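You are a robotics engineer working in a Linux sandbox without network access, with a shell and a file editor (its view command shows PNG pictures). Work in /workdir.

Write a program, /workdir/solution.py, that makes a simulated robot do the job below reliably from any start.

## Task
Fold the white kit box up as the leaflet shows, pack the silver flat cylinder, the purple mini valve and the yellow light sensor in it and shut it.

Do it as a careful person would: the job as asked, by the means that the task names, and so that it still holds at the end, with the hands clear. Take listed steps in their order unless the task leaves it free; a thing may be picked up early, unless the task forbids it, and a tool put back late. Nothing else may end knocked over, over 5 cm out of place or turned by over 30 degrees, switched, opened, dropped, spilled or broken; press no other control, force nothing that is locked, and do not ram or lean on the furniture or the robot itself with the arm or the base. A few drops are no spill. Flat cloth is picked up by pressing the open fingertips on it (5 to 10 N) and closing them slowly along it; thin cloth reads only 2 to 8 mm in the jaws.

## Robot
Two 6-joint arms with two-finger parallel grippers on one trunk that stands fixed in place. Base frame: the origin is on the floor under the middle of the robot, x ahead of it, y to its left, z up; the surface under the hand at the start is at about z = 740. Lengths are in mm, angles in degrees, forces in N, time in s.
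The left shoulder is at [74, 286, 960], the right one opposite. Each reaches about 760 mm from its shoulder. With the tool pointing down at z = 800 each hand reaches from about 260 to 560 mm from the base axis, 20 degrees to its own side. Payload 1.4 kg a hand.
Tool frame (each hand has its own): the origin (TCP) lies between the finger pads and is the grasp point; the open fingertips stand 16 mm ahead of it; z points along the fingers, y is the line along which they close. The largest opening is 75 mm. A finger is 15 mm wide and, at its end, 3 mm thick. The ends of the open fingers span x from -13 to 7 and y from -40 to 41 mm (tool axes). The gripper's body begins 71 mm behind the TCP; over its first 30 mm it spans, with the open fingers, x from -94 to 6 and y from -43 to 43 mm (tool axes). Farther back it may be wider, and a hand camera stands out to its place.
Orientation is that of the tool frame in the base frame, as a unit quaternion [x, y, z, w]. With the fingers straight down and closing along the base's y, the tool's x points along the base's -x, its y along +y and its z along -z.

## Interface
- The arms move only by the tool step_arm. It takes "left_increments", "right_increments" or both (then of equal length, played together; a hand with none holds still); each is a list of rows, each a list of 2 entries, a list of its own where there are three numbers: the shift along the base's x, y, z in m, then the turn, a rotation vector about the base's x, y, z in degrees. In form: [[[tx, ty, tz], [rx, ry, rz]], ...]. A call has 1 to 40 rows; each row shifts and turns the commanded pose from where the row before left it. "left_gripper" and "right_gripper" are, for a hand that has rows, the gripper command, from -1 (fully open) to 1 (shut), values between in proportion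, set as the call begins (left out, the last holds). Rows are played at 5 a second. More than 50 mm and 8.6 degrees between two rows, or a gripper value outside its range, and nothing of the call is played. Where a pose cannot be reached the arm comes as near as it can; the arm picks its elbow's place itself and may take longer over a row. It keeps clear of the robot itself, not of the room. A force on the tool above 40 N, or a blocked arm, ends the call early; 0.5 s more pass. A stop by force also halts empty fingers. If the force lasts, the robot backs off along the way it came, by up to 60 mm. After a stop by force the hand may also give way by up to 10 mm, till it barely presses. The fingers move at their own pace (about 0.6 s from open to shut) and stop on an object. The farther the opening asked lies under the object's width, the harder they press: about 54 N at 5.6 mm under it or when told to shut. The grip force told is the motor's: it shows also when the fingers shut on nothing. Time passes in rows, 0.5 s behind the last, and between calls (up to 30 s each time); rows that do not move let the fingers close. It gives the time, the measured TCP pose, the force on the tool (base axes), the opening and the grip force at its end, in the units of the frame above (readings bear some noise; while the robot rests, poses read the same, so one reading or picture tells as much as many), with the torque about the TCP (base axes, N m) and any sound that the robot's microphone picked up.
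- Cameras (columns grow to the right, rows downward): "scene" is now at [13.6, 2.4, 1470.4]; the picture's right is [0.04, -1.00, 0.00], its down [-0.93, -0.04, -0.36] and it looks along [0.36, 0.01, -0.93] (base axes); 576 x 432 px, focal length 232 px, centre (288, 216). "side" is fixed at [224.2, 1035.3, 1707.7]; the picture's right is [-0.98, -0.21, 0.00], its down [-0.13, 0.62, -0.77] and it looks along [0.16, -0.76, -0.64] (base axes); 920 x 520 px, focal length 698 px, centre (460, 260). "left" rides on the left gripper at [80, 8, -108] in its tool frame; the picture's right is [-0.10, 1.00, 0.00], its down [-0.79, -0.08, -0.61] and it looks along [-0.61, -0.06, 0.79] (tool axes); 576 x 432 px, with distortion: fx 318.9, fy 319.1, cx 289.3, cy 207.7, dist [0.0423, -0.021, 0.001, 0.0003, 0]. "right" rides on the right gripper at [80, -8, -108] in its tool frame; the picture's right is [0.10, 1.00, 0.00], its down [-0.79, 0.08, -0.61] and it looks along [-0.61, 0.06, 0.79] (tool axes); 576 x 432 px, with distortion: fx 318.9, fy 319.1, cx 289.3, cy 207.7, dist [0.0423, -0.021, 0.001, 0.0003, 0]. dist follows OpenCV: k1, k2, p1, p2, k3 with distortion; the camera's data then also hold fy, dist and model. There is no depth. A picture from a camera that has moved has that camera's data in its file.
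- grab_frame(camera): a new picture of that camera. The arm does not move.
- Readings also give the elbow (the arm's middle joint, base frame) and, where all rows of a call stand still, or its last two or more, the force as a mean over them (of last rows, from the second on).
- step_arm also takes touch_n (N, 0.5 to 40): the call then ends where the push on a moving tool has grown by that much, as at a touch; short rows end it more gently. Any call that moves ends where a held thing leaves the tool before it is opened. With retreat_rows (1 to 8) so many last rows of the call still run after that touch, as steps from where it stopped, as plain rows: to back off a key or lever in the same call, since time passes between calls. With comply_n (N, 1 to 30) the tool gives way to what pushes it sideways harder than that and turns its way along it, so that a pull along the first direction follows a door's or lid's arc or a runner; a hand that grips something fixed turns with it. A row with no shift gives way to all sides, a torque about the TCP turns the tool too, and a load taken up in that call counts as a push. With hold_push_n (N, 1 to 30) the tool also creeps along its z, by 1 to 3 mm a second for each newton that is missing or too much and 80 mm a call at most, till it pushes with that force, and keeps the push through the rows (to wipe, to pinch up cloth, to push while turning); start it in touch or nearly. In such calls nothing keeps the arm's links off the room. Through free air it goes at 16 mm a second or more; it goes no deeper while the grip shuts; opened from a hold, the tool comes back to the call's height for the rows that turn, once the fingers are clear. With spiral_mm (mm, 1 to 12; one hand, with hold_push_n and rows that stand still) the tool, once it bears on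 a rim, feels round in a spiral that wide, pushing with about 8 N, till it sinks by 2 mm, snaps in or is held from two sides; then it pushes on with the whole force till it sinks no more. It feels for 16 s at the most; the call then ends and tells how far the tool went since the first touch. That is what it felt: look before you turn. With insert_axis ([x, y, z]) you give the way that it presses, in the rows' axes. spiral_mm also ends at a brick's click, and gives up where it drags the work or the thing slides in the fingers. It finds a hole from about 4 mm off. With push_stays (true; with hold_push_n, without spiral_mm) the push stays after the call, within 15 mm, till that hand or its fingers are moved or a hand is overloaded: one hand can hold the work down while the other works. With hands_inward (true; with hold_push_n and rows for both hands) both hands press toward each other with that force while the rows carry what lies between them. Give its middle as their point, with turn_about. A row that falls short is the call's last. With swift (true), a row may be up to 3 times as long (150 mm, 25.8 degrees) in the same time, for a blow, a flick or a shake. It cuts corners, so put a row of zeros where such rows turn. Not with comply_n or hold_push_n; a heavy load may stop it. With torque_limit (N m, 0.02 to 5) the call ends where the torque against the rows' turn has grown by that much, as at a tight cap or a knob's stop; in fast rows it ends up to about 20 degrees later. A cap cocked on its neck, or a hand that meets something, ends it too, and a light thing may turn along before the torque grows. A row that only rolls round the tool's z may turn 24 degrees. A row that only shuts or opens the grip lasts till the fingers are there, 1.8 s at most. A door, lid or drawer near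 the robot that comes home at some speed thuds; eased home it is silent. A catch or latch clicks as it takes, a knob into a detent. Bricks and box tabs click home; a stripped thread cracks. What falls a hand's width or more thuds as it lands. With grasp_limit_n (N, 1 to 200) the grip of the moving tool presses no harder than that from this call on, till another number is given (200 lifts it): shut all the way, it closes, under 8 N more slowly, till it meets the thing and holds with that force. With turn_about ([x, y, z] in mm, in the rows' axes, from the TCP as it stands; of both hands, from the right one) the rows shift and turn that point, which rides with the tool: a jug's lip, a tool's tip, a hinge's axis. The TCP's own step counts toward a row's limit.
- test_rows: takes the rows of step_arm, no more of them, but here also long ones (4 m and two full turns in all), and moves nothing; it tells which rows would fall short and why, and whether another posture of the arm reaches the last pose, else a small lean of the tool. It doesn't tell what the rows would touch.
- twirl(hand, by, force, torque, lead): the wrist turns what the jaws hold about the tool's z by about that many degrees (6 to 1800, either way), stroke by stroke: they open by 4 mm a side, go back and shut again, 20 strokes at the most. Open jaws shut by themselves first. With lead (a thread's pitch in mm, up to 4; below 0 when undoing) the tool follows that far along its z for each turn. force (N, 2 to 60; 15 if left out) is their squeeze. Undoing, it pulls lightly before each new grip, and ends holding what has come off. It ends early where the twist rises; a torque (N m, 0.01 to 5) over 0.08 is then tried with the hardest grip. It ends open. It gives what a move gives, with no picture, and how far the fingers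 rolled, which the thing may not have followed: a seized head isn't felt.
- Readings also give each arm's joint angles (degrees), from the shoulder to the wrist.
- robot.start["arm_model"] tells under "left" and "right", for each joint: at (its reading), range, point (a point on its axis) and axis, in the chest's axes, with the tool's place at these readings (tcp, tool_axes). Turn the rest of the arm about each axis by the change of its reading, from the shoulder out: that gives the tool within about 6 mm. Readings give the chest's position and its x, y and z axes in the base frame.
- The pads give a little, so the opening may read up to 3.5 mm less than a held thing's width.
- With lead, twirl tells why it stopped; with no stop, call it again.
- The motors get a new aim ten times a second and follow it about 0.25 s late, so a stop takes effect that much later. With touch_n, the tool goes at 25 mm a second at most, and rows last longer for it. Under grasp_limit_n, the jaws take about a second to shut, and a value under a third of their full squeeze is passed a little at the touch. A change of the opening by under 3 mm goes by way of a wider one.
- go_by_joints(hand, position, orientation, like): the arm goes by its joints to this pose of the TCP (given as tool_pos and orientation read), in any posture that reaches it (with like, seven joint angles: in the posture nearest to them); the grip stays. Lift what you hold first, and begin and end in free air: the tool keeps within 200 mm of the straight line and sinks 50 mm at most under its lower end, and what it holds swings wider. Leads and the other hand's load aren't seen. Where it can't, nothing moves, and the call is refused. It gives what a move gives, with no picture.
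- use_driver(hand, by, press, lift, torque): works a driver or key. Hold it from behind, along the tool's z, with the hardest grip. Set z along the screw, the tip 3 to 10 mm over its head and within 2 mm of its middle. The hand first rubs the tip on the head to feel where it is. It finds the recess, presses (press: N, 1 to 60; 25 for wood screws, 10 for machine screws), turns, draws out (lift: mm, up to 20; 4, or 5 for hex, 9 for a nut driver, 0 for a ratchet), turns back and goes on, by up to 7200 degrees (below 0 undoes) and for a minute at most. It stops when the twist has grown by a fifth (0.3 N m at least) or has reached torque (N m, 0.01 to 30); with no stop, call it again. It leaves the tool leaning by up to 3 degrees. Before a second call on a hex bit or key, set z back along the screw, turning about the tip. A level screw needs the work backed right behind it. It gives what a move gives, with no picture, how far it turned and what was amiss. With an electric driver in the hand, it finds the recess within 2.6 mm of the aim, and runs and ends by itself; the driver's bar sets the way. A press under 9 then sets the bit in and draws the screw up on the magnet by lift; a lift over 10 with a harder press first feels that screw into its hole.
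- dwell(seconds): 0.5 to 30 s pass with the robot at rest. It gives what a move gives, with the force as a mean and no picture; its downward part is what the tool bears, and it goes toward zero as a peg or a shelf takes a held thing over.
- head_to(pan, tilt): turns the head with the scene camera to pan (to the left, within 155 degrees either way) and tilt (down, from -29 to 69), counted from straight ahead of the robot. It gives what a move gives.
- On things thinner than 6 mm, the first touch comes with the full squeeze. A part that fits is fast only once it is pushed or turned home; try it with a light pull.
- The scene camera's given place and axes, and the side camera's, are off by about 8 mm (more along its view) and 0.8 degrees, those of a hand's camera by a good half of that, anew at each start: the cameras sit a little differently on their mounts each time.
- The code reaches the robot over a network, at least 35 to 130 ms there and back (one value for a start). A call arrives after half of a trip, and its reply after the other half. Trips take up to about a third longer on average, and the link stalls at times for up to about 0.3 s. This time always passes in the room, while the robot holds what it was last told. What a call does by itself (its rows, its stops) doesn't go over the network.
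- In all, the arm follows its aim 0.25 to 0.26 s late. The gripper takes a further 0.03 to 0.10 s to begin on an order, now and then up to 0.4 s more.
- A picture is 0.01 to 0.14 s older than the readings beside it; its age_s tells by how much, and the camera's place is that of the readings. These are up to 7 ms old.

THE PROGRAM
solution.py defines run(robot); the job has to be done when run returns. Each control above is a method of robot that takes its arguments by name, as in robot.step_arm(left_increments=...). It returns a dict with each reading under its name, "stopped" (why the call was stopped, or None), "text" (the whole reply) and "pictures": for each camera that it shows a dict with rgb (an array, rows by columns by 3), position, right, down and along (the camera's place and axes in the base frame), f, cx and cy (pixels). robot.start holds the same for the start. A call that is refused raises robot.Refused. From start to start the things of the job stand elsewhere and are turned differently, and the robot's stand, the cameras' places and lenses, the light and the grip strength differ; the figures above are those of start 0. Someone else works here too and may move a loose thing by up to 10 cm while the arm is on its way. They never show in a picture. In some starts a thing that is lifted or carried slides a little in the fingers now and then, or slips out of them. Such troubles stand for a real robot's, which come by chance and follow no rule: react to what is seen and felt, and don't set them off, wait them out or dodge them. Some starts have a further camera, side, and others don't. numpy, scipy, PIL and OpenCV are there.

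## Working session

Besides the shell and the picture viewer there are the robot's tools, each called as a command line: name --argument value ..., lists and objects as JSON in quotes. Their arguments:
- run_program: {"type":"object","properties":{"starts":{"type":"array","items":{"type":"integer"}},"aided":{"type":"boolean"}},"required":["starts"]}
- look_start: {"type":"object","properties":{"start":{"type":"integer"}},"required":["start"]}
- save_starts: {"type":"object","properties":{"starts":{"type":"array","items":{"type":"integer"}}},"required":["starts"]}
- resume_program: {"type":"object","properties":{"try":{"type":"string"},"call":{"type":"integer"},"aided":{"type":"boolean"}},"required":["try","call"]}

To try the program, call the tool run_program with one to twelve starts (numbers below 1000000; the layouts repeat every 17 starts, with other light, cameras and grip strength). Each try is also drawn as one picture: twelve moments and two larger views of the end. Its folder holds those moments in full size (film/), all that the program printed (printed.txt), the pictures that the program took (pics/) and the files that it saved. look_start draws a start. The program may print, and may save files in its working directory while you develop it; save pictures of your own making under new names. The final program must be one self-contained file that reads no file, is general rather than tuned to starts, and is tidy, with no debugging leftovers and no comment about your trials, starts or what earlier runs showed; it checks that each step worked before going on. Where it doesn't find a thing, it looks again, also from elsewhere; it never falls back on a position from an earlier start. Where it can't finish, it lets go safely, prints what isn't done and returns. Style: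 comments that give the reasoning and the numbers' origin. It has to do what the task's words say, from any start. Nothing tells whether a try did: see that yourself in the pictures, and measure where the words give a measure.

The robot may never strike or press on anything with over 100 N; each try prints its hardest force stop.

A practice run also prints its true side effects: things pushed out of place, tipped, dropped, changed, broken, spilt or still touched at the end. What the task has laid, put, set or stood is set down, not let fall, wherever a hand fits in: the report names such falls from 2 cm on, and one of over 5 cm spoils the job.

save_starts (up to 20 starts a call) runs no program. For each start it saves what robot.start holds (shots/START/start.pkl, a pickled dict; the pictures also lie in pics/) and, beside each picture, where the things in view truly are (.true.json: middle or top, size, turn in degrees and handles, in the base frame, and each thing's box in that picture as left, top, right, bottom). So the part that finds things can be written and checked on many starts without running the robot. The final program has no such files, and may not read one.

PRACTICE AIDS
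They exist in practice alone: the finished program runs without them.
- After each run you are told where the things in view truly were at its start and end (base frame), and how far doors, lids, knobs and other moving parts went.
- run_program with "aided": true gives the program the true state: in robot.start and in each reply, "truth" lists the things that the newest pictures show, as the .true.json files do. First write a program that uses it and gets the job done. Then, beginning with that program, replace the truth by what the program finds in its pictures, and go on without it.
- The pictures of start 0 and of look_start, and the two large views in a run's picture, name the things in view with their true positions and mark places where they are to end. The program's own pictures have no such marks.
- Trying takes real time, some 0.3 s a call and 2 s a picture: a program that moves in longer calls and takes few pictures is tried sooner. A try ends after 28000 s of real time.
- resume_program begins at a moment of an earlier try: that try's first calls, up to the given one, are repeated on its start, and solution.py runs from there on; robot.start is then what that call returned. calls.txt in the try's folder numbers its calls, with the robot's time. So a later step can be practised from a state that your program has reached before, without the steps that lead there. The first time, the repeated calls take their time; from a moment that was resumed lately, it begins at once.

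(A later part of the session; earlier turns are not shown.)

```bash
cd /workdir; cat src/7_fold.py
```

```text
# ---------------------------------------------------------------------------------------------
# Folding
# ---------------------------------------------------------------------------------------------
# Way points are in the box's axes; the hinges' and edges' numbers are those of make_panels().
# Angles to fold to follow from how this card springs back: folded to 40, 90 or 150 degrees it
# comes to rest at about 13, 45 or 80, and 15 s of holding add another 9.

SIDE_ANGLES, EAR_ANGLES = range(0, 100, 14), range(-12, 110, 17)   # where a look seeks them
LID = ('back', 'lid', 'flap')
END_ON = np.array([[-1, 0, 0], [0, 0, -1], [0, -1, 0.0]])   # fingers toward -v, astride the card
ASKEW = rot_z(18) @ END_ON      # the same with the wrist nearer the robot, where it reaches farther


def polar(angle):
    """Along and across a panel that has risen by angle about a hinge along v."""
    return np.array([cos(angle), 0, sin(angle)]), np.array([-sin(angle), 0, cos(angle)])


def inner_wall(angles, r=48.1):
    """The point r along the inner wall at these angles of front, top and inner, with the wall's
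    direction and its normal."""
    total = np.cumsum(angles)
    ways = np.c_[0 * total, -cos(total), sin(total)]
    return np.array([-10, -81.5, 1.5]) + [48, 6.9, r] @ ways, ways[2], np.cross(ways[2], [1, 0, 0])


class Job(Packer):
    """Each step returns whether it is seen to have worked, and may be called again if not."""

    def expect(self, angles):
        self.box = self.box.bent(angles)

    def overhangs(self):
        return self.box.p[0] - 140 < self.table.edge - 2

    def over_side(self, s, v):
        """Bring the right hand's outer finger over a side's edge, look, and return its axes.

        The fingers lean toward the lid so that the wrist stays clear of the other arm. Going down,
        the hand will also lean outward a little, so that the inner finger stays off the card.
        """
        R = tool(90, 20)
        self.rig.arms['right'].use([4, -s * 28, TIP + 1])
        self.travel('right', self.at([149 * s, v, 85], R), 56, 85)
        self.look('right', {named('side', s): SIDE_ANGLES})
        return rot_y(8 if s > 0 else -6) @ R

    def loosen_side(self, s):
        """Break the side's crease, so that its edge stands off the table.

        A fingertip can't lift the short, stiff side while it lies flat. So the left hand pins the
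        side, and the right one lifts the whole blank by its opposite edge, with five times the
        lever.
        """
        rig, name, M = self.rig, named('side', s), np.array([-s, 1, 1])
        self.pin('left', 107 * s, 5, tool(-70 if s > 0 else -90, 30), 16)
        R = self.over_side(-s, -20)
        offset = ZERO

        def to(p, force=ZERO):
            return self.at(M * p + offset, R, M * force)

        def arc(angle, press, lift):
            along, across = polar(angle)
            return to([-91.5, -20, 0] + 231.5 * along, lift * across - press * along)

        rig.move('right', to([150, -20, 22]))
        rig.settle('right')
        # A flat edge is only caught with the fingertip pressed on the table beside it.
        down = -UP * (self.box.angle[named('side', -s)] < 6)
        rig.move('right', to([148, -20, 2] + 3 * down), to([148, -20, 2] + 2 * down, 4 * down),
                 step=5)
        rig.move('right', to([139, -20, 2] + 2 * down, [-3, 0, 0] + 3 * down),
                 to([139, -20, 2] + 2 * down, [-6, 0, 0] + 2 * down), step=4)
        offset = np.clip(self.where('right') - M * [140, -20, 0], -6, 6) * [1, 1, 0]
        rig.move('right', arc(2, 6, 0.4), arc(5, 6, 1), step=5)
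        rig.move('right', *[arc(a, 6, 1.5) for a in np.linspace(10, 40, 5)], step=12)
        rig.move('right', *[arc(a, 4, 0) for a in np.linspace(32, 10, 4)], arc(7, 2, 0), step=20)
        offset = ZERO
        rig.move('right', to([152, -20, 25]), to([146, -30, 60]), to([120, -130, 100]))
        self.rise('left', 80)
        self.travel('left', self.at([0, 160, 110], tool(-80, 30)))
        self.over_side(s, -45)
        self.travel('right', self.at([0, -150, 110], R))
        return self.box.angle[name] > 6

    def loosen_overhang(self):
        """Where the near side overhangs the table, a slanting pad gets under its edge."""
        rig = self.rig
        self.pin('left', -15, 45, rot_x(-30) @ DOWN, 22)
        self.over_side(-1, -45)
        # Wide open and leaning as far as the plate allows, the inner finger stays off the floor.
        rig.arms['right'].use([2, 37.5, TIP - 8])
        R = rot_y(-9) @ tool(90, 5)

        def edge(angle, press, lift, short=0):
            along, across = (way * [-1, 1, 1] for way in polar(angle))
            p = [-91.5, -45, 0] + (48.5 + short) * along
            return self.at(p, R, lift * across - press * along)

        rig.move('right', self.at([-148, -45, 30], R), gap=75, wait=2)
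        rig.settle('right')
        rig.move('right', edge(0, 0, 0, 8), step=6)
        rig.move('right', edge(0, 1, 0), edge(0, 6, 0), step=4)
        rig.move('right', edge(8, 6, 2), edge(16, 6, 3.5), edge(30, 5, 4), edge(45, 3, 4.5), step=4)
        rig.move('right', edge(30, 2, 2), edge(16, 0, 0), edge(16, 0, 0, 8), step=6)
        self.over_side(-1, -45)
        return self.box.angle['side-'] > 6

    def fold_side(self, s):
        """The pad carries the edge up, then pushes the wall in as far as the ears' roots allow."""
        rig, name, M = self.rig, named('side', s), np.array([s, 1, 1])
        self.pin('left', -15, 45, rot_x(-30) @ DOWN, 22)
        upright = self.over_side(s, -45)
        start, offset, extra = self.box.angle[name], ZERO, ZERO
        if start > 80:
            return True

        def to(p, force=ZERO, lean=0):
            p, R, force = self.at(M * (p + offset), rot_y(s * lean) @ upright, M * force)
            return p, R, force + extra

        def edge(angle, press=0, lift=0, short=0):
            along, across = polar(angle)
            return to([91.5 + short, -45, -6.5] + 48.5 * along - 1.5 * across,
                      lift * across - press * along)

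        def face(angle, r, push, lean=0):
            along, across = polar(angle)
            return to([91.5, -45, 1.5] + r * along - 1.5 * across, push * across, lean)

        rig.move('right', to([149, -45, 22]) if start < 25 else edge(start, short=14))
        rig.settle('right')
        if start < 25:
            # Pushed end on, the side doesn't give, so the finger feels where it really is.
            u = 91 + 48.5 * cos(start)
            rig.move('right', to([148, -45, 1]), step=5)
            rig.move('right', to([u, -45, 1], [-1, 0, 0]), to([u, -45, 2], [-5, 0, 0]), step=4)
            offset = np.array([np.clip(s * self.where('right')[0] - u, -8, 8), 0, 0])
        rise = ((32, 3, 4), (45, 2, 4.5), (60, 1, 4.5), (75, 0, 4.5), (90, 0, 4.2))
        rig.move('right', edge(20, 4, 2) if start < 25 else edge(start),
                 *[edge(*each) for each in rise if each[0] > start + 5], step=6)
        # The wall has to follow before the finger goes lower, or the lever gets too short.
        for stage in ((110, 39, 4), (130, 38, 4.5, 5), (145, 38, 9, 8)):
            extra = extra + rig.insist('right', rounds=2)
            rig.move('right', face(*stage), step=6)
        rig.dwell(20)
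        extra = ZERO
        rig.move('right', face(120, 42, 2, 5), face(95, 42, 0), face(70, 46, 0), step=10)
        self.rise('right', 85)
        # The ears' roots bear on the flat walls in the overfold and are left splayed out.
        self.expect({named(ear, s): -14 for ear in ('front ear', 'back ear')})
        return self.look('right', {name: SIDE_ANGLES})[name] > 80

    def fold_ear(self, hand, s):
        """Pinch the ear and wind it in with the wrist; a push would only tip the soft side over."""
        rig, t = self.rig, SIDE[hand]
        name, side = named('back ear' if t > 0 else 'front ear', s), named('side', s)
        M = np.array([s, t, 1])
        if self.pins.get(OTHER[hand]) != (-30, -106 * t):
            self.rise(OTHER[hand], 100)
            self.travel(hand, self.at([-30, 190 * t, 125], tool(-30 * t, 10)), height=100)
        self.pin(OTHER[hand], -30, -106 * t, rot_x(25 * t) @ DOWN, 15)
        rig.arms[hand].use([0, 0, TIP])

        def to(angle, z=35, wrist=None):
            def along(a):
                return M * [-sin(a), cos(a), 0]
            hinge = M * [91.5 + 40 * cos(self.box.angle[side]), 78.3, z]
            # High over the far ear the hand has to lean to be in reach.
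            lean = (z - 35) / 4.5 * (s > 0)
            R = tool(heading(-s * along(angle if wrist is None else wrist)), lean)
            return self.at(hinge + (42 if s > 0 else 36) * along(angle), R)

        def wrist_for(angle):
            # The wrist's roll doesn't span the fold, so it may start askew and draw the ear round.
            return next((a for a in np.arange(angle, angle + 70, 3)
                         if rig.arms[hand].room(*to(angle, 95, a)[:2]) > 8), angle + 70)

        def look():
            leans = self.box.angle[side] - np.r_[0, 14]
            return self.look(hand, {name: EAR_ANGLES, side: leans})[name]

        start = self.box.angle[name]
        self.travel(hand, to(start, 95, wrist_for(start)), 36)
        start = look()
        # An ear short of square would stand in the way of its wall.
        if start > 84:
            return True
        wrist = wrist_for(start)
        rig.move(hand, to(start, 95, wrist), to(start, 62, wrist))
        rig.settle(hand)
        rig.move(hand, to(start, 35, wrist), step=10)
        if self.where(hand)[2] > 44:
            raise Setback(f'a finger has landed on the {name}')
        rig.pinch(hand, to(wrist), 20)
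        rig.move(hand, *[to(a) for a in np.linspace(wrist, 155, 13)[1:]], turn=7)
        rig.dwell(14)
        rig.move(hand, *[to(a) for a in np.linspace(155, 90, 6)[1:]], turn=7)
        rig.open(hand, 36)
        rig.move(hand, to(90, 60), to(90, 95))
        return look() > 84

    def pin_for_front(self):
        if self.pins.get('left') != (0, 62):
            self.rise('left', 100)
            self.travel('right', self.at([0, -190, 130], rot_x(30) @ DOWN), height=100)
        self.pin('left', 0, 62, tool(-90, 34), 22)

    def loosen_front(self):
        """Lift the inner wall's end by friction, so that the front wall stays off the table."""
        rig, R, offset = self.rig, rot_x(45) @ DOWN, ZERO
        self.pin_for_front()
        rig.arms['right'].use([1, -10, TIP])

        def to(v, z, force=ZERO):
            return self.at([-10, v, z], R, force)

        def arc(angle, press, lift):
            p, along, across = inner_wall([angle, 0, 0])
            return self.at(p + offset, R, lift * across - press * along)

        self.travel('right', to(-195, 90), 20)
        if self.look('right', {'front': (0, 13, 26)})['front'] > 7:
            return True
        rig.move('right', to(-195, 22))
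        rig.settle('right')
        rig.move('right', to(-194, 1), to(-194, 2, -4 * UP), step=5)
        rig.move('right', to(-184, 2, [0, 3, -3]), to(-184, 2, [0, 8, -2]), step=4)
        offset = np.clip(self.where('right') - [-10, -184.5, 0], -6, 6) * [1, 1, 0]
        rig.move('right', arc(4, 8, 0.5), arc(10, 8, 1.5), step=5)
        rig.move('right', arc(20, 8, 2), arc(30, 7, 2), arc(45, 6, 2), step=8)
        rig.move('right', arc(35, 3, 1), arc(22, 1, 0), step=10)
        rig.move('right', to(-198, 35), to(-195, 90))
        return self.look('right', {'front': (0, 13, 26)})['front'] > 7

    def raise_front(self):
        """With a finger under it, bring the front wall up to the ears and bend its top over."""
        rig, start = self.rig, self.box.angle['front']
        self.pin_for_front()
        rig.arms['right'].use([1, -10, TIP])

        def edge(angles, lean, push, short=0):
            p, _, across = inner_wall(angles)
            R = rot_x(lean) @ DOWN
            return self.at(p - 1.5 * across + R @ [0, -short, 11], R, push * across)

        def face(angles, push):
            p, _, across = inner_wall(angles, 37)
            return self.at(p - 1.5 * across, rot_x(10) @ DOWN, push * across)

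        self.travel('right', self.at([-10, -198, 35 + start], rot_x(45) @ DOWN), 20, 60)
        rig.move('right', edge([start, 0, 0], 40, 0, 8), step=8)
        rig.move('right', edge([start, 0, 0], 40, 0), edge([30, 6, 6], 32, 2),
                 edge([45, 7, 7], 25, 2), edge([60, 7, 7], 18, 2), edge([75, 7, 7], 10, 2),
                 face([90, 7, 7], 2.2), step=8)
        rig.move('right', face([90, 20, 14], 3.5), face([90, 35, 25], 4), face([90, 50, 40], 4.5),
                 step=6)
        rig.dwell(5)
        rig.move('right', face([90, 35, 25], 2), face([80, 25, 20], 1), face([60, 20, 15], 0),
                 face([40, 15, 10], 0), step=12)
        self.rise('right', 115)
        return self.look_at_front()['front'] > 35

    def look_at_front(self):
        self.rig.arms['right'].use([0, 0, TIP])
        self.travel('right', self.at([-10, -165, 130], rot_x(15) @ DOWN), 55, 115)
        # Flat, raised, sprung back from a roll that failed, and rolled over.
        return self.look('right', *[dict(zip(('front', 'top', 'inner'), angles)) for angles in (
            (13, 0, 0), (25, 45, 1), (43, 43, 1), (55, 55, 20), (52, 55, 57), (19, 55, 57),
            (90, 80, 99), (90, 71, 109))])

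    @contextmanager
    def giving_way(self):
        """When card gives way between the right jaws, the robot may take it for something dropped
        and stop. That also ends the left hand's push, which is taken up again."""
        try:
            yield
        except Slip:
            left = self.rig.arms['left']
            pressing = (*left.aim, left.force)
            for arm in self.rig.arms.values():
                arm.let_rest()
            self.rig.move('left', pressing, step=4)

    def roll_front(self):
        """Roll the inner wall over the ears, and push its tabs into the floor's slots."""
        rig, arm = self.rig, self.rig.arms['right']
        if rig.clicks >= 2:
            return True
        self.pin_for_front()
        self.look_at_front()
        start = [self.box.angle[name] for name in ('front', 'top', 'inner')]

        def face(angles, lean, push, short=0, up=0):
            p, _, across = inner_wall(angles, 37)
            return self.at(p - (1.5 + short + 5 * abs(across[1])) * across + up * UP,
                           rot_x(lean) @ DOWN, push * across)

        def bent(front, more):
            # How the bend is shared between the top's two creases hardly moves the wall.
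            return np.r_[front, min(start[1] + start[2] + more, 100) * np.array([0.56, 0.44])]

        if start[2] < 80:
            # The inner finger lays the inner wall level; the other comes down outside the front.
            arm.use([1, 27.5, TIP])
            self.travel('right', face(start, 10, 0, 12, 35), 55, 115)
            rig.move('right', face(start, 10, 0, 10))
< truncated lines 309-412 >
...# The open jaws take in an end that is up to 20 mm lower or higher than it was seen.
        arm.use([1, 37.5, TIP])
        self.travel('left', under(start, 45, -10), 75, 60 + 3 * start[0])
        rig.move('left', under(start, 38, 8))
        rig.settle('left')
        if flat:
            # A flat end is lifted off the table by tipping the tray, and laid on the lower finger.
            self.take_front_wall()
            rig.move('right', self.on_front_wall(14), turn=3)
        rig.move('left', under(start, 0, 8), step=10)
        if flat:
            rig.move('right', self.on_front_wall(), turn=3)
            self.leave_front_wall()
        self.pin_for_lid()
        arm.use([1, 20, TIP])
        rig.move('left', *map(under, np.linspace(start, raised, 4)), step=12, gap=40)
        arm.use([0, 0, TIP])
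        if rig.pinch('left', held(*raised), 40, step=4) < 1:
            rig.open('left', 30)
            rig.move('left', held(*raised, short=60))
        else:
            way = ((35, 22, -8), (50, 24, -17), (60, 25, -25),
                   (70, 27, -33), (80, 28, -41), (91, 30, -50))
            rig.move('left', *[held(*each, taut=min(each[0] / 70, 1)) for each in way
                               if each[0] > raised[0]], step=12)
            rig.insist('left', rounds=2)
            rig.dwell(3)
            rig.move('left', held(80, 26, -40, taut=0.5), held(70, 22, -32), held(55, 18, -24),
                     held(42, 16, -18), step=20)
            rig.open('left', 30)
            rig.move('left', held(42, 16, -18, short=60))
        guess = {'back': (0, 20, 30, 40, 50), 'lid': (10, 24), 'flap': -17}
        return self.look_at_lid({}, guess)['back'] > 22

    def fold_wing(self, s):
        """Pinch the wing from its outer end and wind it in with the wrist, like an ear."""
        rig, name = self.rig, named('wing', s)
        self.pin_for_lid()
        rig.arms['left'].use([0, 0, TIP])

        def to(angle, short=0, wrist=None):
            p = self.box.bent({name: angle}).spot(name, [119 * s, 251.7 + short, 0])[0]
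            R = self.box.bent({name: angle if wrist is None else wrist}).spot(name, ZERO)[1]
            return p, R @ END_ON @ rot_z(90 - 90 * s)

        # Square on the near wing, the gripper's body would meet the robot's plate.
        start = self.box.angle[name]
        wrist = next((a for a in np.arange(max(start, 45 * (s < 0)), start + 60, 3)
                      if rig.arms['left'].room(*to(start, 45, a)) > 5), start + 60)
        p, R = to(start, 55, wrist)
        self.travel('left', (p + [40, 0, 50], R), 44, 150)
        rig.move('left', (p, R), to(start, 25, wrist))
        rig.settle('left')
        rig.move('left', to(start, 0, wrist), step=10)
        rig.pinch('left', to(wrist), 40)
        rig.move('left', *[to(a) for a in np.linspace(wrist, 152, 13)[1:]], turn=7)
        rig.dwell(20)
        rig.move('left', *[to(a) for a in np.linspace(152, 90, 6)[1:]], turn=7)
        rig.open('left', 25)
        rig.move('left', to(90, 110))
        # Only a square wing finds its way in between the sides.
        return self.look_at_lid({name: range(0, 100, 22), 'lid': (12, 24)})[name] > 78

    def fold_flap(self):
        """Fold the flap only a little past square: its spring is what will keep the lid shut."""
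        rig = self.rig
        self.pin_for_lid()
        rig.arms['left'].use([0, 0, TIP])
        start, back = self.box.angle['flap'], self.box.angle['back']

        def to(flap, back, short=0):
            p, R = self.box.bent({'flap': flap, 'back': back}).spot('flap', [-10, 303.5 + short, 0])
            return p, R @ ASKEW

        self.travel('left', to(start, back, 55), 44, 150)
        rig.move('left', to(start, back, 35))
        rig.settle('left')
        rig.move('left', to(start, back), step=10)
        rig.pinch('left', to(start, back), 40)
        # The lid is let down meanwhile, or the hand would end up over the other one.
        rig.move('left', *[to(a, np.interp(a, [30, 98], [back, 12]))
                           for a in np.linspace(start, 98, 12)[1:]], turn=7)
        rig.dwell(5)
        rig.move('left', *[to(*each) for each in np.linspace([98, 12], [55, 28], 5)[1:]], turn=7)
        rig.open('left', 30)
        rig.move('left', to(55, 28, 45))
        self.park('left')
        guess = {'back': (15, 25, 35), 'lid': (12, 24), 'flap': (52, start)}
        return self.look_at_lid(guess)['flap'] > 35

    def push_lid(self):
        """Push the lid over from behind until the wings have entered and the flap hangs over the
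        front wall. The right hand holds the front wall down until the flap needs its place."""
        rig = self.rig
        self.pin('right', -10, -74, rot_y(-15) @ rot_x(42) @ DOWN, 10, 48)
        rig.arms['left'].use([1, 0, TIP])
        start = self.box.angle['back'], self.box.angle['lid']

        def to(back, lid, r, push=0, short=0):
            box = self.box.bent({'back': back, 'lid': lid})
            p, R = box.spot('lid', [10, 129.6 + r, -3.5 - short])
            pitch = np.interp(back + lid, [35, 60, 115, 152], [8, 20, 40, 50])
            return p, self.box.R @ rot_x(pitch - 90) @ DOWN, push * R[:, 2]

        p, R, _ = to(*start, 110, short=15)
        self.travel('left', (p - 110 * R[:, 2] + 70 * UP, R), 0, 150)
        rig.move('left', (p - 90 * R[:, 2], R), (p, R))
        rig.settle('left')
        way = ((45, 14, 97, 1.3), (55, 16, 90, 1.5), (65, 17, 82, 1.7), (78, 20, 76, 2),
               (90, 24, 75, 2.3))
        rig.move('left', to(*start, 110),
                 *[to(*each) for each in way if sum(each[:2]) > sum(start)], step=12)
        rig.move('left', to(90, 32, 76, 2.7), to(90, 40, 77, 3), to(90, 48, 78, 3),
                 to(90, 54, 78, 3), step=6)
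        p, R = rig.arms['right'].aim
        self.pins.pop('right')
        rig.move('right', *[(p + self.box.R @ d, R) for d in (ZERO, [0, -40, 25], [0, -60, 70])])
        rig.move('left', to(90, 62, 78, 3), step=5)
        self.expect({'back': 90, 'lid': 62})

    def tuck_flap(self):
        """Tuck the flap in behind the front wall and press the lid level."""
        rig, right, left = self.rig, self.rig.arms['right'], self.rig.arms['left']
        self.push_lid()
        offset = ZERO

        def to(v, z, push=0, press=0, lean=0):
            return self.at([0, v, z] + offset, rot_x(lean) @ DOWN, [0, push, -press])

        # The right hand's inner finger takes over the lid, with the outer one before the flap.
        right.use([1, -30, TIP])
        rig.swing('right', to(-105, 160), 60)
        rig.move('right', to(-101, 125, lean=4))
        rig.settle('right')
        rig.move('right', to(-99, 102, 0, 1.3, 4), step=6)
        # The left fingers stand behind the back wall, or the light box would slide off the push.
        p, R = left.aim
        left.use([-5, 0, TIP])
        rig.move('left', left.aim, (p + self.box.R @ [0, 50, 25], R), (self.at([0, 120, 90])[0], R))
        R = tool(-90, 41)
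        rig.swing('left', self.at([0, 120, 50], R), 50)
        for v, z, step in ((96, 16, 25), (88, 11, 4)):
            rig.move('left', self.at([0, v, z], R), step=step)
            rig.settle('left')
        rig.move('left', self.at([0, 88, 7.5], R, -4 * UP), self.at([0, 88, 7.5], R, [0, -2, -15]),
                 step=4)
        offset = np.array([0, np.clip(self.where('left')[1] - 88, -4, 4), 0])
        # The outer pad folds the flap back until it lies flat on it, its edge over the opening.
        rig.move('right', to(-90, 95, 0, 1.3, 4), to(-85, 89, 0.5, 1.4, 4), step=5)
        rig.move('right', to(-78, 87, 4, 2.2, 3), to(-70, 85, 7, 2.8, 2), to(-61, 84, 9, 3.3),
                 step=3)
        # The pads don't slide on card, so hand, flap and lid turn as one about the lid's hinge.
        hinge, (p, R) = self.at([0, 86, 49.5])[0], right.aim
        turn = self.box.R @ rot_x(np.degrees((self.where('right')[2] - 60) / 140)) @ self.box.R.T
        p = np.r_[p[:2], right.tip()[0][2]]
        rig.move('right', (hinge + turn @ (p - hinge), turn @ R, turn @ right.force),
                 step=3, turn=1.5)
        # The flap's edge is inside. The outer pad has to come right off it before the hand leans
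        # back, or it draws the flap out again; so the hand pulls against its inner finger's grip.
        u, v, _ = self.where('right')
        rig.move('right', self.at([u, v - 3, 58], rot_x(5) @ DOWN, [0, 3, -3.5]), step=2, turn=1.5)
        right.use([1, 30, TIP])
        (u, v, z), (p, R) = self.where('right'), right.tip()
        right.use([1, 37.5, TIP])
        right.aim = (p + 7.5 * R[:, 1], R)
        rig.move('right', self.at([u, v, min(z + 2, 67)], rot_x(5) @ DOWN, [0, -2, -2.4]),
                 gap=75, step=2, wait=3)
        rig.move('right', self.at([u, v, 61], rot_x(-5) @ DOWN, [0, -1.5, -3]), turn=3)
        for push in (6, 10, 15):
            rig.move('right', self.at([u, v, 51], rot_x(-5) @ DOWN, -push * UP), step=3)
            if self.where('right')[2] < 52:
                break
        self.rise('right', 120)
        self.rise('left', 120)

    def shut(self):
        """The camera tells whether the flap holds: if not, back wall and lid both spring back
        to 47 degrees or less. Only a fingertip on the lid tells whether it is right down."""
        def holds():
            self.park()
            self.rig.dwell(3)
            return self.look_at_lid({}, *[dict(zip(LID, angles)) for angles in (
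                (88, 94, 88), (88, 75, 95), (47, 47, 66), (35, 35, 60), (22, 21, 52))])['back'] > 70

        if not holds():
            self.tuck_flap()
            self.expect({'back': 90, 'lid': 90, 'flap': 90})
            if not holds():
                return False
        self.expect({'back': 88, 'lid': 94, 'flap': 88})
        self.pin('right', 0, -45, tool(30, 5), 9, 50)
        level = self.where('right')[2] < 55
        return holds() and level

    def choose_places(self):
        """Where the box is to lie for the tray's folds, and where for the lid's.

        Nearer than x = 368 the hands meet the robot's plate, and beyond 385 the far side is out
        of reach. A fingertip needs 15 mm of table beside the near side, or else none at all. The
        box is turned and moved from there only as far as it takes to keep off the leaflet.
        """
        # The robot keeps off its plate by its own readings, which cost 2.4 mm a degree of error.
        edge, errors = self.table.edge, self.rig.arms['right'].errors
        nearest = 368 + np.clip(2.4 * (errors[3] + errors[4]) - 6, 0, 12)
        x = max(nearest, edge + 155 if edge <= 232 else min(edge + 126, 376))

        def best(places, outermost):
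            def merit(place):
                box = Box(*place)
                clear = self.table.clearance(np.array([box.at(p)[0] for p in outermost]))
                return min(clear, 18) - length((place - places[0]) * [0.3, 0.1, 1])
            return max(places, key=merit)

        # The outermost points are the blank's far corners and those of the hands at work there.
        self.work_place = best(np.array(list(product([x], (-65, -80, -95), (0, 2, 4, 6)))),
                               [[128, 261, 0], [128, 180, 0], [140, 120, 0], [165, -15, 10]])
        self.lid_place = best(np.array([(x, -103, 16) for x in (404, 401, 398)]), [[203, 175, 90]])

    def steps(self):
        """(what is to be done, the step, its arguments, how often it may be tried)"""
        yield 'finding the blank', self.begin, (), 2
        yield 'calibrating the arms', self.calibrate, (self.first_sights,), 3
        self.choose_places()
        yield 'clearing the way', self.clear_the_way, (), 12
        yield 'sliding the blank into reach', self.slide, (self.work_place,), 7
        yield 'calibrating the arms', self.calibrate, (self.working_sights,), 3
        yield 'sliding the blank into reach', self.slide, (self.work_place, 9), 4
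        if self.overhangs():
            yield 'folding the sides up', self.loosen_overhang, (), 3
        else:
            yield 'folding the sides up', self.loosen_side, (-1,), 5
        yield 'folding the sides up', self.loosen_side, (1,), 5
        for s in (1, -1):
            yield 'folding the sides up', self.fold_side, (s,), 3
        for hand, s in (('right', -1), ('right', 1), ('left', 1), ('left', -1)):
            yield 'folding the ears in', self.fold_ear, (hand, s), 3
        yield 'folding the front wall up', self.loosen_front, (), 4
        yield 'folding the front wall up', self.raise_front, (), 3
        yield 'locking the inner wall', self.roll_front, (), 4
        yield 'raising the lid', self.shift_tray, (), 3
        yield 'raising the lid', self.raise_lid, (), 4
        for s in (1, -1):
            yield 'folding the wings in', self.fold_wing, (s,), 3
        yield 'folding the flap in', self.fold_flap, (), 3
        for name in PARTS:
            yield f'packing the {name}', self.pack, (name,), 8
        yield 'shutting the lid', self.shut, (), 4

    def begin(self):
        self.find_blank()
        if abs(self.box.place[2]) > 90:
            self.rig.mirror()
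            self.head = None
            self.box = None
            self.find_blank()
        return True

    def let_go(self):
        """Free both hands without pulling on the card, and take them away."""
        rig = self.rig
        for arm in rig.arms.values():
            arm.let_rest()
        if self.held:
            hand, name, _, (p, R), gap = self.held
            if abs(rig.arms[hand].gap - gap) < 8:
                self.put(p, R, self.safe_height())
            else:
                self.fallen.add(name)
            self.held = None
        for hand, arm in rig.arms.items():
            p, R = arm.aim
            if hand not in self.pins and p[2] < TABLE + self.safe_height():
                rig.open(hand, min(arm.gap + 16, 75))
                back = next((d for d in (55, 35, 15) if arm.room(p - d * R[:, 2], R) > 2), 0)
                rig.move(hand, (p - back * R[:, 2], R), step=12)
        self.park()
        for hand in SIDE:
            rig.anchor(hand)

    def attempt(self, step, arguments, tries):
        upset = False
        for _ in range(tries):
            try:
                if upset:
                    self.let_go()
                    if self.box:
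                        self.find_box()
                    upset = False
                if step(*arguments):
                    return True
            except Setback as setback:
                print(f'Beginning the step anew: {setback}.')
                upset = True
        return False


def run(robot):
    job = Job(robot)
    for what, *step in job.steps():
        if not job.attempt(*step):
            print(f'Not done: {what}, and all that comes after it.')
            break
    for _ in range(3):
        try:
            return job.let_go()
        except Setback as setback:
            print(f'The hands are not clear yet: {setback}.')
```

```bash
cd /workdir; sed -n 305,416p src/7_fold.py
```

```text
            # The inner finger lays the inner wall level; the other comes down outside the front.
            arm.use([1, 27.5, TIP])
            self.travel('right', face(start, 10, 0, 12, 35), 55, 115)
            rig.move('right', face(start, 10, 0, 10))
            rig.move('right', face(start, 10, 0), face(bent(72, 7), 10, 1),
                     face(bent(90, 19), 8, 2), step=8)
            rig.move('right', face(bent(90, 35), 4, 3.5), face(bent(90, 100), 0, 4.5), step=6)
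            # The jaws narrow as they sink, which wipes the inner wall down and back.
            for gap, v, z, push in ((53, -94, 38, 5), (44, -85, 33, 5),
                                    (30, -85, 20, 9), (30, -85, 10, 7)):
                arm.use([1, -gap / 2, TIP])
                with self.giving_way():
                    rig.move('right', self.at([-10, v, z], DOWN, -push * UP), gap=gap, step=4,
                             wait=2, grasp_limit_n=200)
                if z < 35 and self.where('right')[2] > 44:
                    raise Setback('a finger has landed on the front wall')
            arm.use([1, -5, TIP])
            with self.giving_way():
                rig.pinch('right', self.at([-10, -85, 10], DOWN, -UP), 40, step=4)
            # Let go at once, the inner wall could spring past its slots.
            rig.open('right', 13)
            rig.open('right', 20, self.at([-10, -86, 12]))
            arm.use([1, 0, TIP])
        else:
            arm.use([1, 0, TIP])
            self.travel('right', self.at([-10, -78, 85]), 30)
        # The tabs now stand on their slots' rims. A light pinch lets the wall slide down into them.
        self.expect({'front': 90, 'top': 82, 'inner': 98})
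        grip = self.at([-10, -80, 24])
        for squeeze, push in ((9, 17), (9, 19), (16, 21), (9, 21)):
            with self.giving_way():
                rig.move('right', grip, gap=20)
                if self.where('right')[2] > 40:
                    raise Setback('a finger has landed on the front wall')
                rig.settle('right')
                # The double wall is 9 mm thick; if it reads more, the tabs are short of the slots.
                if rig.pinch('right', grip, squeeze) > 12:
                    rig.pinch('right', grip, 40)
                    continue
                if arm.gap < 5:
                    break
                rig.move('right', self.at([-10, -80, 14], DOWN, -push * UP), step=4)
                rig.move('right', arm.tip())
            if rig.clicks >= 2:
                break
        rig.open('right', 24)
        self.rise('right', 100)
        return rig.clicks >= 2

    def on_front_wall(self, tipped=0):
        """The right hand's grip on the double wall, with the tray tipped about its front edge."""
        turn = rot_x(tipped)
        return self.at([-10, -83, 0] + turn @ [0, 5, 26], turn @ DOWN, -tipped / 7 * UP)

    def take_front_wall(self):
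        self.rig.arms['right'].use([1, 0, TIP])
        self.travel('right', self.at([-10, -78, 85]), 30)
        self.look('right')
        self.rig.move('right', self.on_front_wall())
        if self.rig.pinch('right', self.on_front_wall(), 25) < 5:
            raise Setback('the jaws missed the front wall')

    def leave_front_wall(self):
        self.rig.open('right', 30)
        self.rig.move('right', self.at([-10, -78, 85]))
        self.look('right')

    def shift_tray(self):
        """Slide the tray by its front wall to where the left hand reaches both wings."""
        if self.lies_at(self.lid_place, 9):
            return True
        self.travel('left', self.at([0, 250, 130], rot_x(-45) @ DOWN), height=100)
        self.take_front_wall()
        self.box = Box(*self.lid_place, self.box.angle)
        self.rig.move('right', self.on_front_wall(), step=12, turn=3)
        self.rig.settle('right')
        self.leave_front_wall()
        return self.lies_at(self.lid_place, 9)

    def pin_for_lid(self):
        self.pin('right', 0, -17, tool(90, 37), 20)

    def look_at_lid(self, *guesses, camera='scene'):
        """The scene camera sees the whole lid, of which the working hand sees only the end."""
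        known = {name: self.box.angle[name] for name in LID}
        return self.look(camera, *[{**known, **guess} for guess in guesses or [{}]])

    def raise_lid(self):
        """Take the flap between the fingers and bring the back wall up square by the lid."""
        rig, arm = self.rig, self.rig.arms['left']
        flat = self.box.spot('flap', [0, 323.5, 0])[0][2] < TABLE + 45
        start = np.array([5, 4, 0] if flat else [self.box.angle[name] for name in LID])
        raised = np.maximum([20, 22, 0], start * [1, 1, 0])

        def bent(angles):
            return self.box.bent(dict(zip(LID, angles)))

        def under(angles, short=0, low=0):
            slant = self.box.R @ rot_x(-50) @ DOWN
            p = bent(angles).spot('flap', [25, 323.5, -1.5])[0] + 21 * slant[:, 2]
            return p - low * UP + short * self.box.R[:, 1], slant

        def held(*angles, short=0, taut=0):
            # A pull along the lid makes the back wall's crease give rather than the lid's.
            p, R = bent(angles).spot('flap', [25, 303.5 + short, 0])
            return p, R @ ASKEW, bent(angles).spot('lid', ZERO)[1] @ [0, 3 * taut, 2 * taut]

        # The open jaws take in an end that is up to 20 mm lower or higher than it was seen.
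        arm.use([1, 37.5, TIP])
        self.travel('left', under(start, 45, -10), 75, 60 + 3 * start[0])
        rig.move('left', under(start, 38, 8))
        rig.settle('left')
```

```bash
cd /workdir; cat src/6_parts.py
```

```text
# ---------------------------------------------------------------------------------------------
# The three parts
# ---------------------------------------------------------------------------------------------

GRIP_HEIGHT = 4.5               # fingertips over the table in a grasp: just clear of any card
TILTS = (0, 10, -10, 20, -20, 30, -30, 38)  # leans about the closing axis, which keep the pads flat
SLOTS = (44, -44, 0)            # u of the parts in the box: each leaves a finger's room beside it


def hover(p, R):
    """The fingertips' place from which the hand's camera has a part at p well in view."""
    return p + 55 * (UP - R[:, 2] * [1, 1, 0])


class Packer(Bench):
    """Finds, grasps and sets down the parts."""

    def __init__(self, robot):
        super().__init__(robot)
        self.work_place = self.lid_place = None
        self.slots = {}         # part: its slot in the box
        self.held = None        # hand, part, tilt, the place it came from and the opening
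        self.fallen = set()     # parts that have slipped out of the jaws

    def in_tray(self, place, margin=0):
        u, v, _ = self.box.local(np.r_[place[:2], TABLE])
        return abs(u) < 90 - margin and abs(v + 0.5) < 77 - margin

    def on_table(self, x, y):
        return self.table.inside(x, y) > 5

    def off_box(self, x, y):
        u, v, _ = np.moveaxis(self.box.local(np.dstack([x, y, 0 * x])), 2, 0)
        return self.on_table(x, y) & ((abs(u) > 125) | (v < -115) | (v > 300))

    def seek(self, name, allowed, view=None):
        """A part's (x, y, yaw) from the first head pose that shows it; None if none does."""
        if view is None:
            self.park()
        for head in HEAD_POSES:
            if view is None or head != HEAD_POSES[0]:
                view = self.scene(head)
            place = view.find_part(name, TABLE_MIDDLE, 750, allowed, fallen=name in self.fallen)
            if place is not None:
                return place
        return None

    def locate(self, name, view=None):
        """The box's edges can pass for the cylinder's stripes, so the bare table comes first."""
        for allowed in (self.off_box, self.on_table):
            place = self.seek(name, allowed, view)
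            if place is not None:
                return place
        raise Setback(f'the {name} is not in sight')

    def spy(self, hand, name, near, reach):
        """The part's place as the hand's camera sees it."""
        place = self.rig.picture(hand).find_part(
            name, near[:2], reach, None, self.rig.arms[hand].finger_mask(), name in self.fallen)
        if place is None:
            raise Setback(f'the {name} is not where it was')
        return place

    def grips(self, hand, name, place, spare):
        """(room, tilt, R) of each way to have the fingers round a part, spare mm wider than it."""
        p = np.r_[place[:2], TABLE + GRIP_HEIGHT + CARD * self.in_tray(place)]
        gap, options = PARTS[name][1][1] + spare, []
        for tilt, turn in product(TILTS, (0, 180)):
            R = tool(place[2] + turn, tilt)
            room = min(self.room(hand, at, R, gap) for at in (p, p + 25 * UP, hover(p, R)))
            if room > 3:
                options.append((min(room, 10), tilt, R))
        return options

    def drops(self, hand, name):
        """(room, tilt, R, place) of each way to set a part into a free slot of the box."""
        taken = [u for part, u in self.slots.items() if part != name]
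        places = [np.r_[self.at([u, v, 0])[0][:2], self.box.place[2] + 90]
                  for u in SLOTS if u not in taken for v in (0, 15 * SIDE[hand])]
        return [(*grip, place) for place in places for grip in self.grips(hand, name, place, 8)]

    def drag(self, hand, name, place):
        """Where no grasp fits, draw the part toward the middle of the arm's reach under the shut
        fingers, which grip it better than the table does."""
        top = np.r_[place[:2], TABLE + PARTS[name][1][2]]
        way = rot_z(heading([400, 400 * SIDE[hand]] - place[:2]))[:, 0]
        toward = heading(top - shoulder(hand))
        R = max((tool(toward + turn, tilt) for tilt in (20, 30, 38, 0, -20, -35)
                 for turn in (0, 45, -45, 90, -90)),
                key=lambda R: min(self.room(hand, top, R, 0), self.room(hand, top + 70 * way, R, 0),
                                  self.room(hand, hover(top, R), R), 10))
        self.travel(hand, (hover(top, R), R), 75, self.safe_height())
        top[:2] = self.spy(hand, name, place, 110)[:2]
        if length(top[:2] - place[:2]) > 25:
            return
        self.rig.move(hand, (top + 15 * UP, R), gap=0, wait=3)
        self.rig.settle(hand)
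        self.rig.move(hand, (top, R), (top, R, -5 * UP), step=4)
        self.rig.move(hand, (top + 70 * way, R, 2 * way - 5 * UP), step=10)
        self.rig.move(hand, (self.rig.arms[hand].tip()[0], R))
        self.rise(hand)

    def pick(self, hand, name, place, merit):
        """Grasp the part, in the way that merit(room, tilt) likes best. It is looked at again from
        each new pose over it, since someone may have moved it."""
        arm, width = self.rig.arms[hand], PARTS[name][1][1]
        arm.use([0, 0, TIP])
        steady = False
        for looks in range(5):
            spare = 12 if self.in_tray(place) else 24
            options = self.grips(hand, name, place, spare)
            if not options:
                self.drag(hand, name, place)
                return False
            _, tilt, R = max(options, key=lambda option: merit(*option[:2])
                             + np.trace(option[2].T @ arm.aim[1]) * (looks > 0))
            p = np.r_[place[:2], TABLE + CARD * self.in_tray(place)]
            turn = length(rotation_vector(R.T @ arm.aim[1]))
            if steady and turn < 22:
                break
            height = 55 if looks and turn < 45 and not self.in_tray(place) else self.safe_height()
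            self.travel(hand, (hover(p, R), R), 75, height)
            seen = self.spy(hand, name, place, 110)
            steady = length(seen[:2] - place[:2]) < 15 and abs(wrap(seen[2] - place[2], 180)) < 12
            place = seen
        else:
            raise Setback(f'the {name} does not show a steady place')
        self.rig.move(hand, (p + 32 * UP, R), gap=width + spare)
        self.rig.settle(hand)
        self.rig.move(hand, (p, R), (p, R, -3 * UP), step=6)
        floor = arm.tip()[0][2]
        if floor > p[2] + 10:
            raise Setback(f'a finger has landed on the {name}')
        grip = np.r_[p[:2], floor + GRIP_HEIGHT]
        self.rig.move(hand, (grip, R))
        gap = self.rig.pinch(hand, (grip, R), 45)
        if gap < 12:
            raise Setback(f'the jaws missed the {name}')
        self.held = (hand, name, tilt, (grip, R), gap)
        self.rig.move(hand, (grip + 20 * UP, R), step=8)
        return True

    def put(self, p, R, height):
        """Carry the held part at that height and set it down, the fingertips ending at p."""
        hand, name, _, _, gap = self.held
        arm = self.rig.arms[hand]
        self.travel(hand, (p + 50 * UP, R), height=height)
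        self.rig.move(hand, (p + 28 * UP, R))
        self.rig.settle(hand)
        if arm.gap < 12:
            raise Setback(f'the {name} has slipped out')
        # The push brings it flat on the floor even if it has slid or swung in the fingers.
        self.rig.move(hand, (p, R), (p, R, -3 * UP), step=6)
        self.held = None
        self.rig.open(hand, gap + 10, (np.r_[p[:2], max(p[2], arm.tip()[0][2])], R))
        self.rig.move(hand, self.overhead(hand, p, R, 30), self.overhead(hand, p, R, 60), step=15)

    def in_the_way(self, place, margin=0):
        """Whether a part there would be met by the blank as it slides, or by the low hands."""
        p = np.r_[place[:2], TABLE]
        for where, (wide, front, back) in ((self.work_place, (175, -235, 345)),
                                           (self.lid_place, (125, -130, 430))):
            u, v, _ = Box(*where).local(p)
            if np.hypot(max(abs(u) - wide, 0), max(front - v, v - back, 0)) < 40 + margin:
                return True
        start, way = self.box.place, self.work_place - self.box.place
        return not self.tray_done() and any(
            Box(*(start + t * way), self.box.angle).distance(p[None]) < 38 + 25 * t + margin
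            for t in np.linspace(0.1, 1, 10))

    def tray_done(self):
        return self.box.angle['inner'] > 80

    def set_aside(self, name, place, others):
        """Move a part to the nearest bare place that is out of the way and easy to reach."""
        hand = self.nearer_hand(place)
        if not self.pick(hand, name, place, lambda room, tilt: room - abs(tilt) / 5):
            return
        tilt, origin = self.held[2], self.held[3][0]
        spots = np.array(list(product(range(200, 540, 20), range(260, 640, 20)))) * [1, SIDE[hand]]
        spots = [spot for spot in spots if 250 < length(spot - shoulder(hand)[:2]) < 420
                 and self.table.inside(*spot)[0] > 45 and not self.in_the_way(spot, 15)
                 and all(length(spot - other[:2]) > 90 for other in others)
                 and length(spot - origin[:2]) > 30]
        spots.sort(key=lambda spot: length(spot - origin[:2]))
        # It is laid along the arm's reach, if possible where it can be grasped at the box's leans.
        for leans, spot in product(({10, 20}, set()), spots):
            toward = heading(spot - shoulder(hand)[:2])
            p, R = np.r_[spot, TABLE + GRIP_HEIGHT], tool(toward, tilt)
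            if min(self.room(hand, p + z * UP, R) for z in (0, 55)) <= 6:
                continue
            if leans <= {grip[1] for grip in self.grips(hand, name, np.r_[spot, toward], 24)}:
                way = np.linspace(origin, p, 8) + 70 * UP
                by_lid = self.tray_done() and self.box.distance(way) < 130
                return self.put(p, R, self.safe_height() if by_lid else 50)
        raise Setback(f'there is no free place for the {name}')

    @staticmethod
    def nearer_hand(place):
        return 'left' if place[1] > 0 else 'right'

    def clear_the_way(self):
        """Set one part aside that lies in the way. Returns whether there was none."""
        self.park()
        view = self.scene()
        places = {name: self.locate(name, view) for name in PARTS}
        for name, place in places.items():
            if self.in_the_way(place):
                self.set_aside(name, place, [p for other, p in places.items() if other != name])
                return False
        return True

    def pack(self, name):
        """Returns whether the part is seen to lie in the box."""
        if name in self.slots:
            # The jaws held it until it stood on the floor, but the walls or the shade hide it.
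            if self.seek(name, self.off_box) is None:
                return True
            del self.slots[name]
        place = self.locate(name)
        if self.in_tray(place, 18):
            return self.note_slot(name, place)
        hand = self.nearer_hand(place)
        drops = self.drops(hand, name)

        def suits(drop, tilt):
            # The left hand reaches the far slot worst, so the right hand fills that one first.
            far = self.box.local(np.r_[drop[3][:2], TABLE])[0] * (hand == 'right')
            return drop[0] - abs(drop[1] - tilt) / 3 + far / 20

        def best(tilt):
            # Set down within 12 degrees of its lean in the grasp, a part lies flat to 7 mm.
            near = [drop for drop in drops if abs(drop[1] - tilt) <= 12]
            return max(near, key=lambda drop: suits(drop, tilt), default=None)

        def merit(room, tilt):
            return -99 if best(tilt) is None else room + suits(best(tilt), tilt) - abs(tilt) / 10

        if max((merit(*grip[:2]) for grip in self.grips(hand, name, place, 24)), default=0) < -90:
            self.set_aside(name, place, [self.locate(other) for other in PARTS
                                         if other != name and other not in self.slots])
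            return False
        if not self.pick(hand, name, place, merit):
            return False
        if best(self.held[2]) is None:
            raise Setback(f'the {name} is held at a lean that does not suit the box')
        _, _, R, slot = best(self.held[2])
        # The right hand comes in over the front wall, the left one over the raised lid.
        self.put(np.r_[slot[:2], TABLE + CARD + GRIP_HEIGHT], R,
                 90 if hand == 'right' else self.safe_height())
        self.note_slot(name, slot)
        self.rig.move(hand, self.overhead(hand, *self.rig.arms[hand].aim, 85))
        self.rig.open(hand, 75)
        return self.in_tray(self.spy(hand, name, slot, 24), 18)

    def note_slot(self, name, place):
        across = self.box.local(np.r_[place[:2], TABLE])[0]
        self.slots[name] = min(SLOTS, key=lambda u: abs(u - across))
        return True
```

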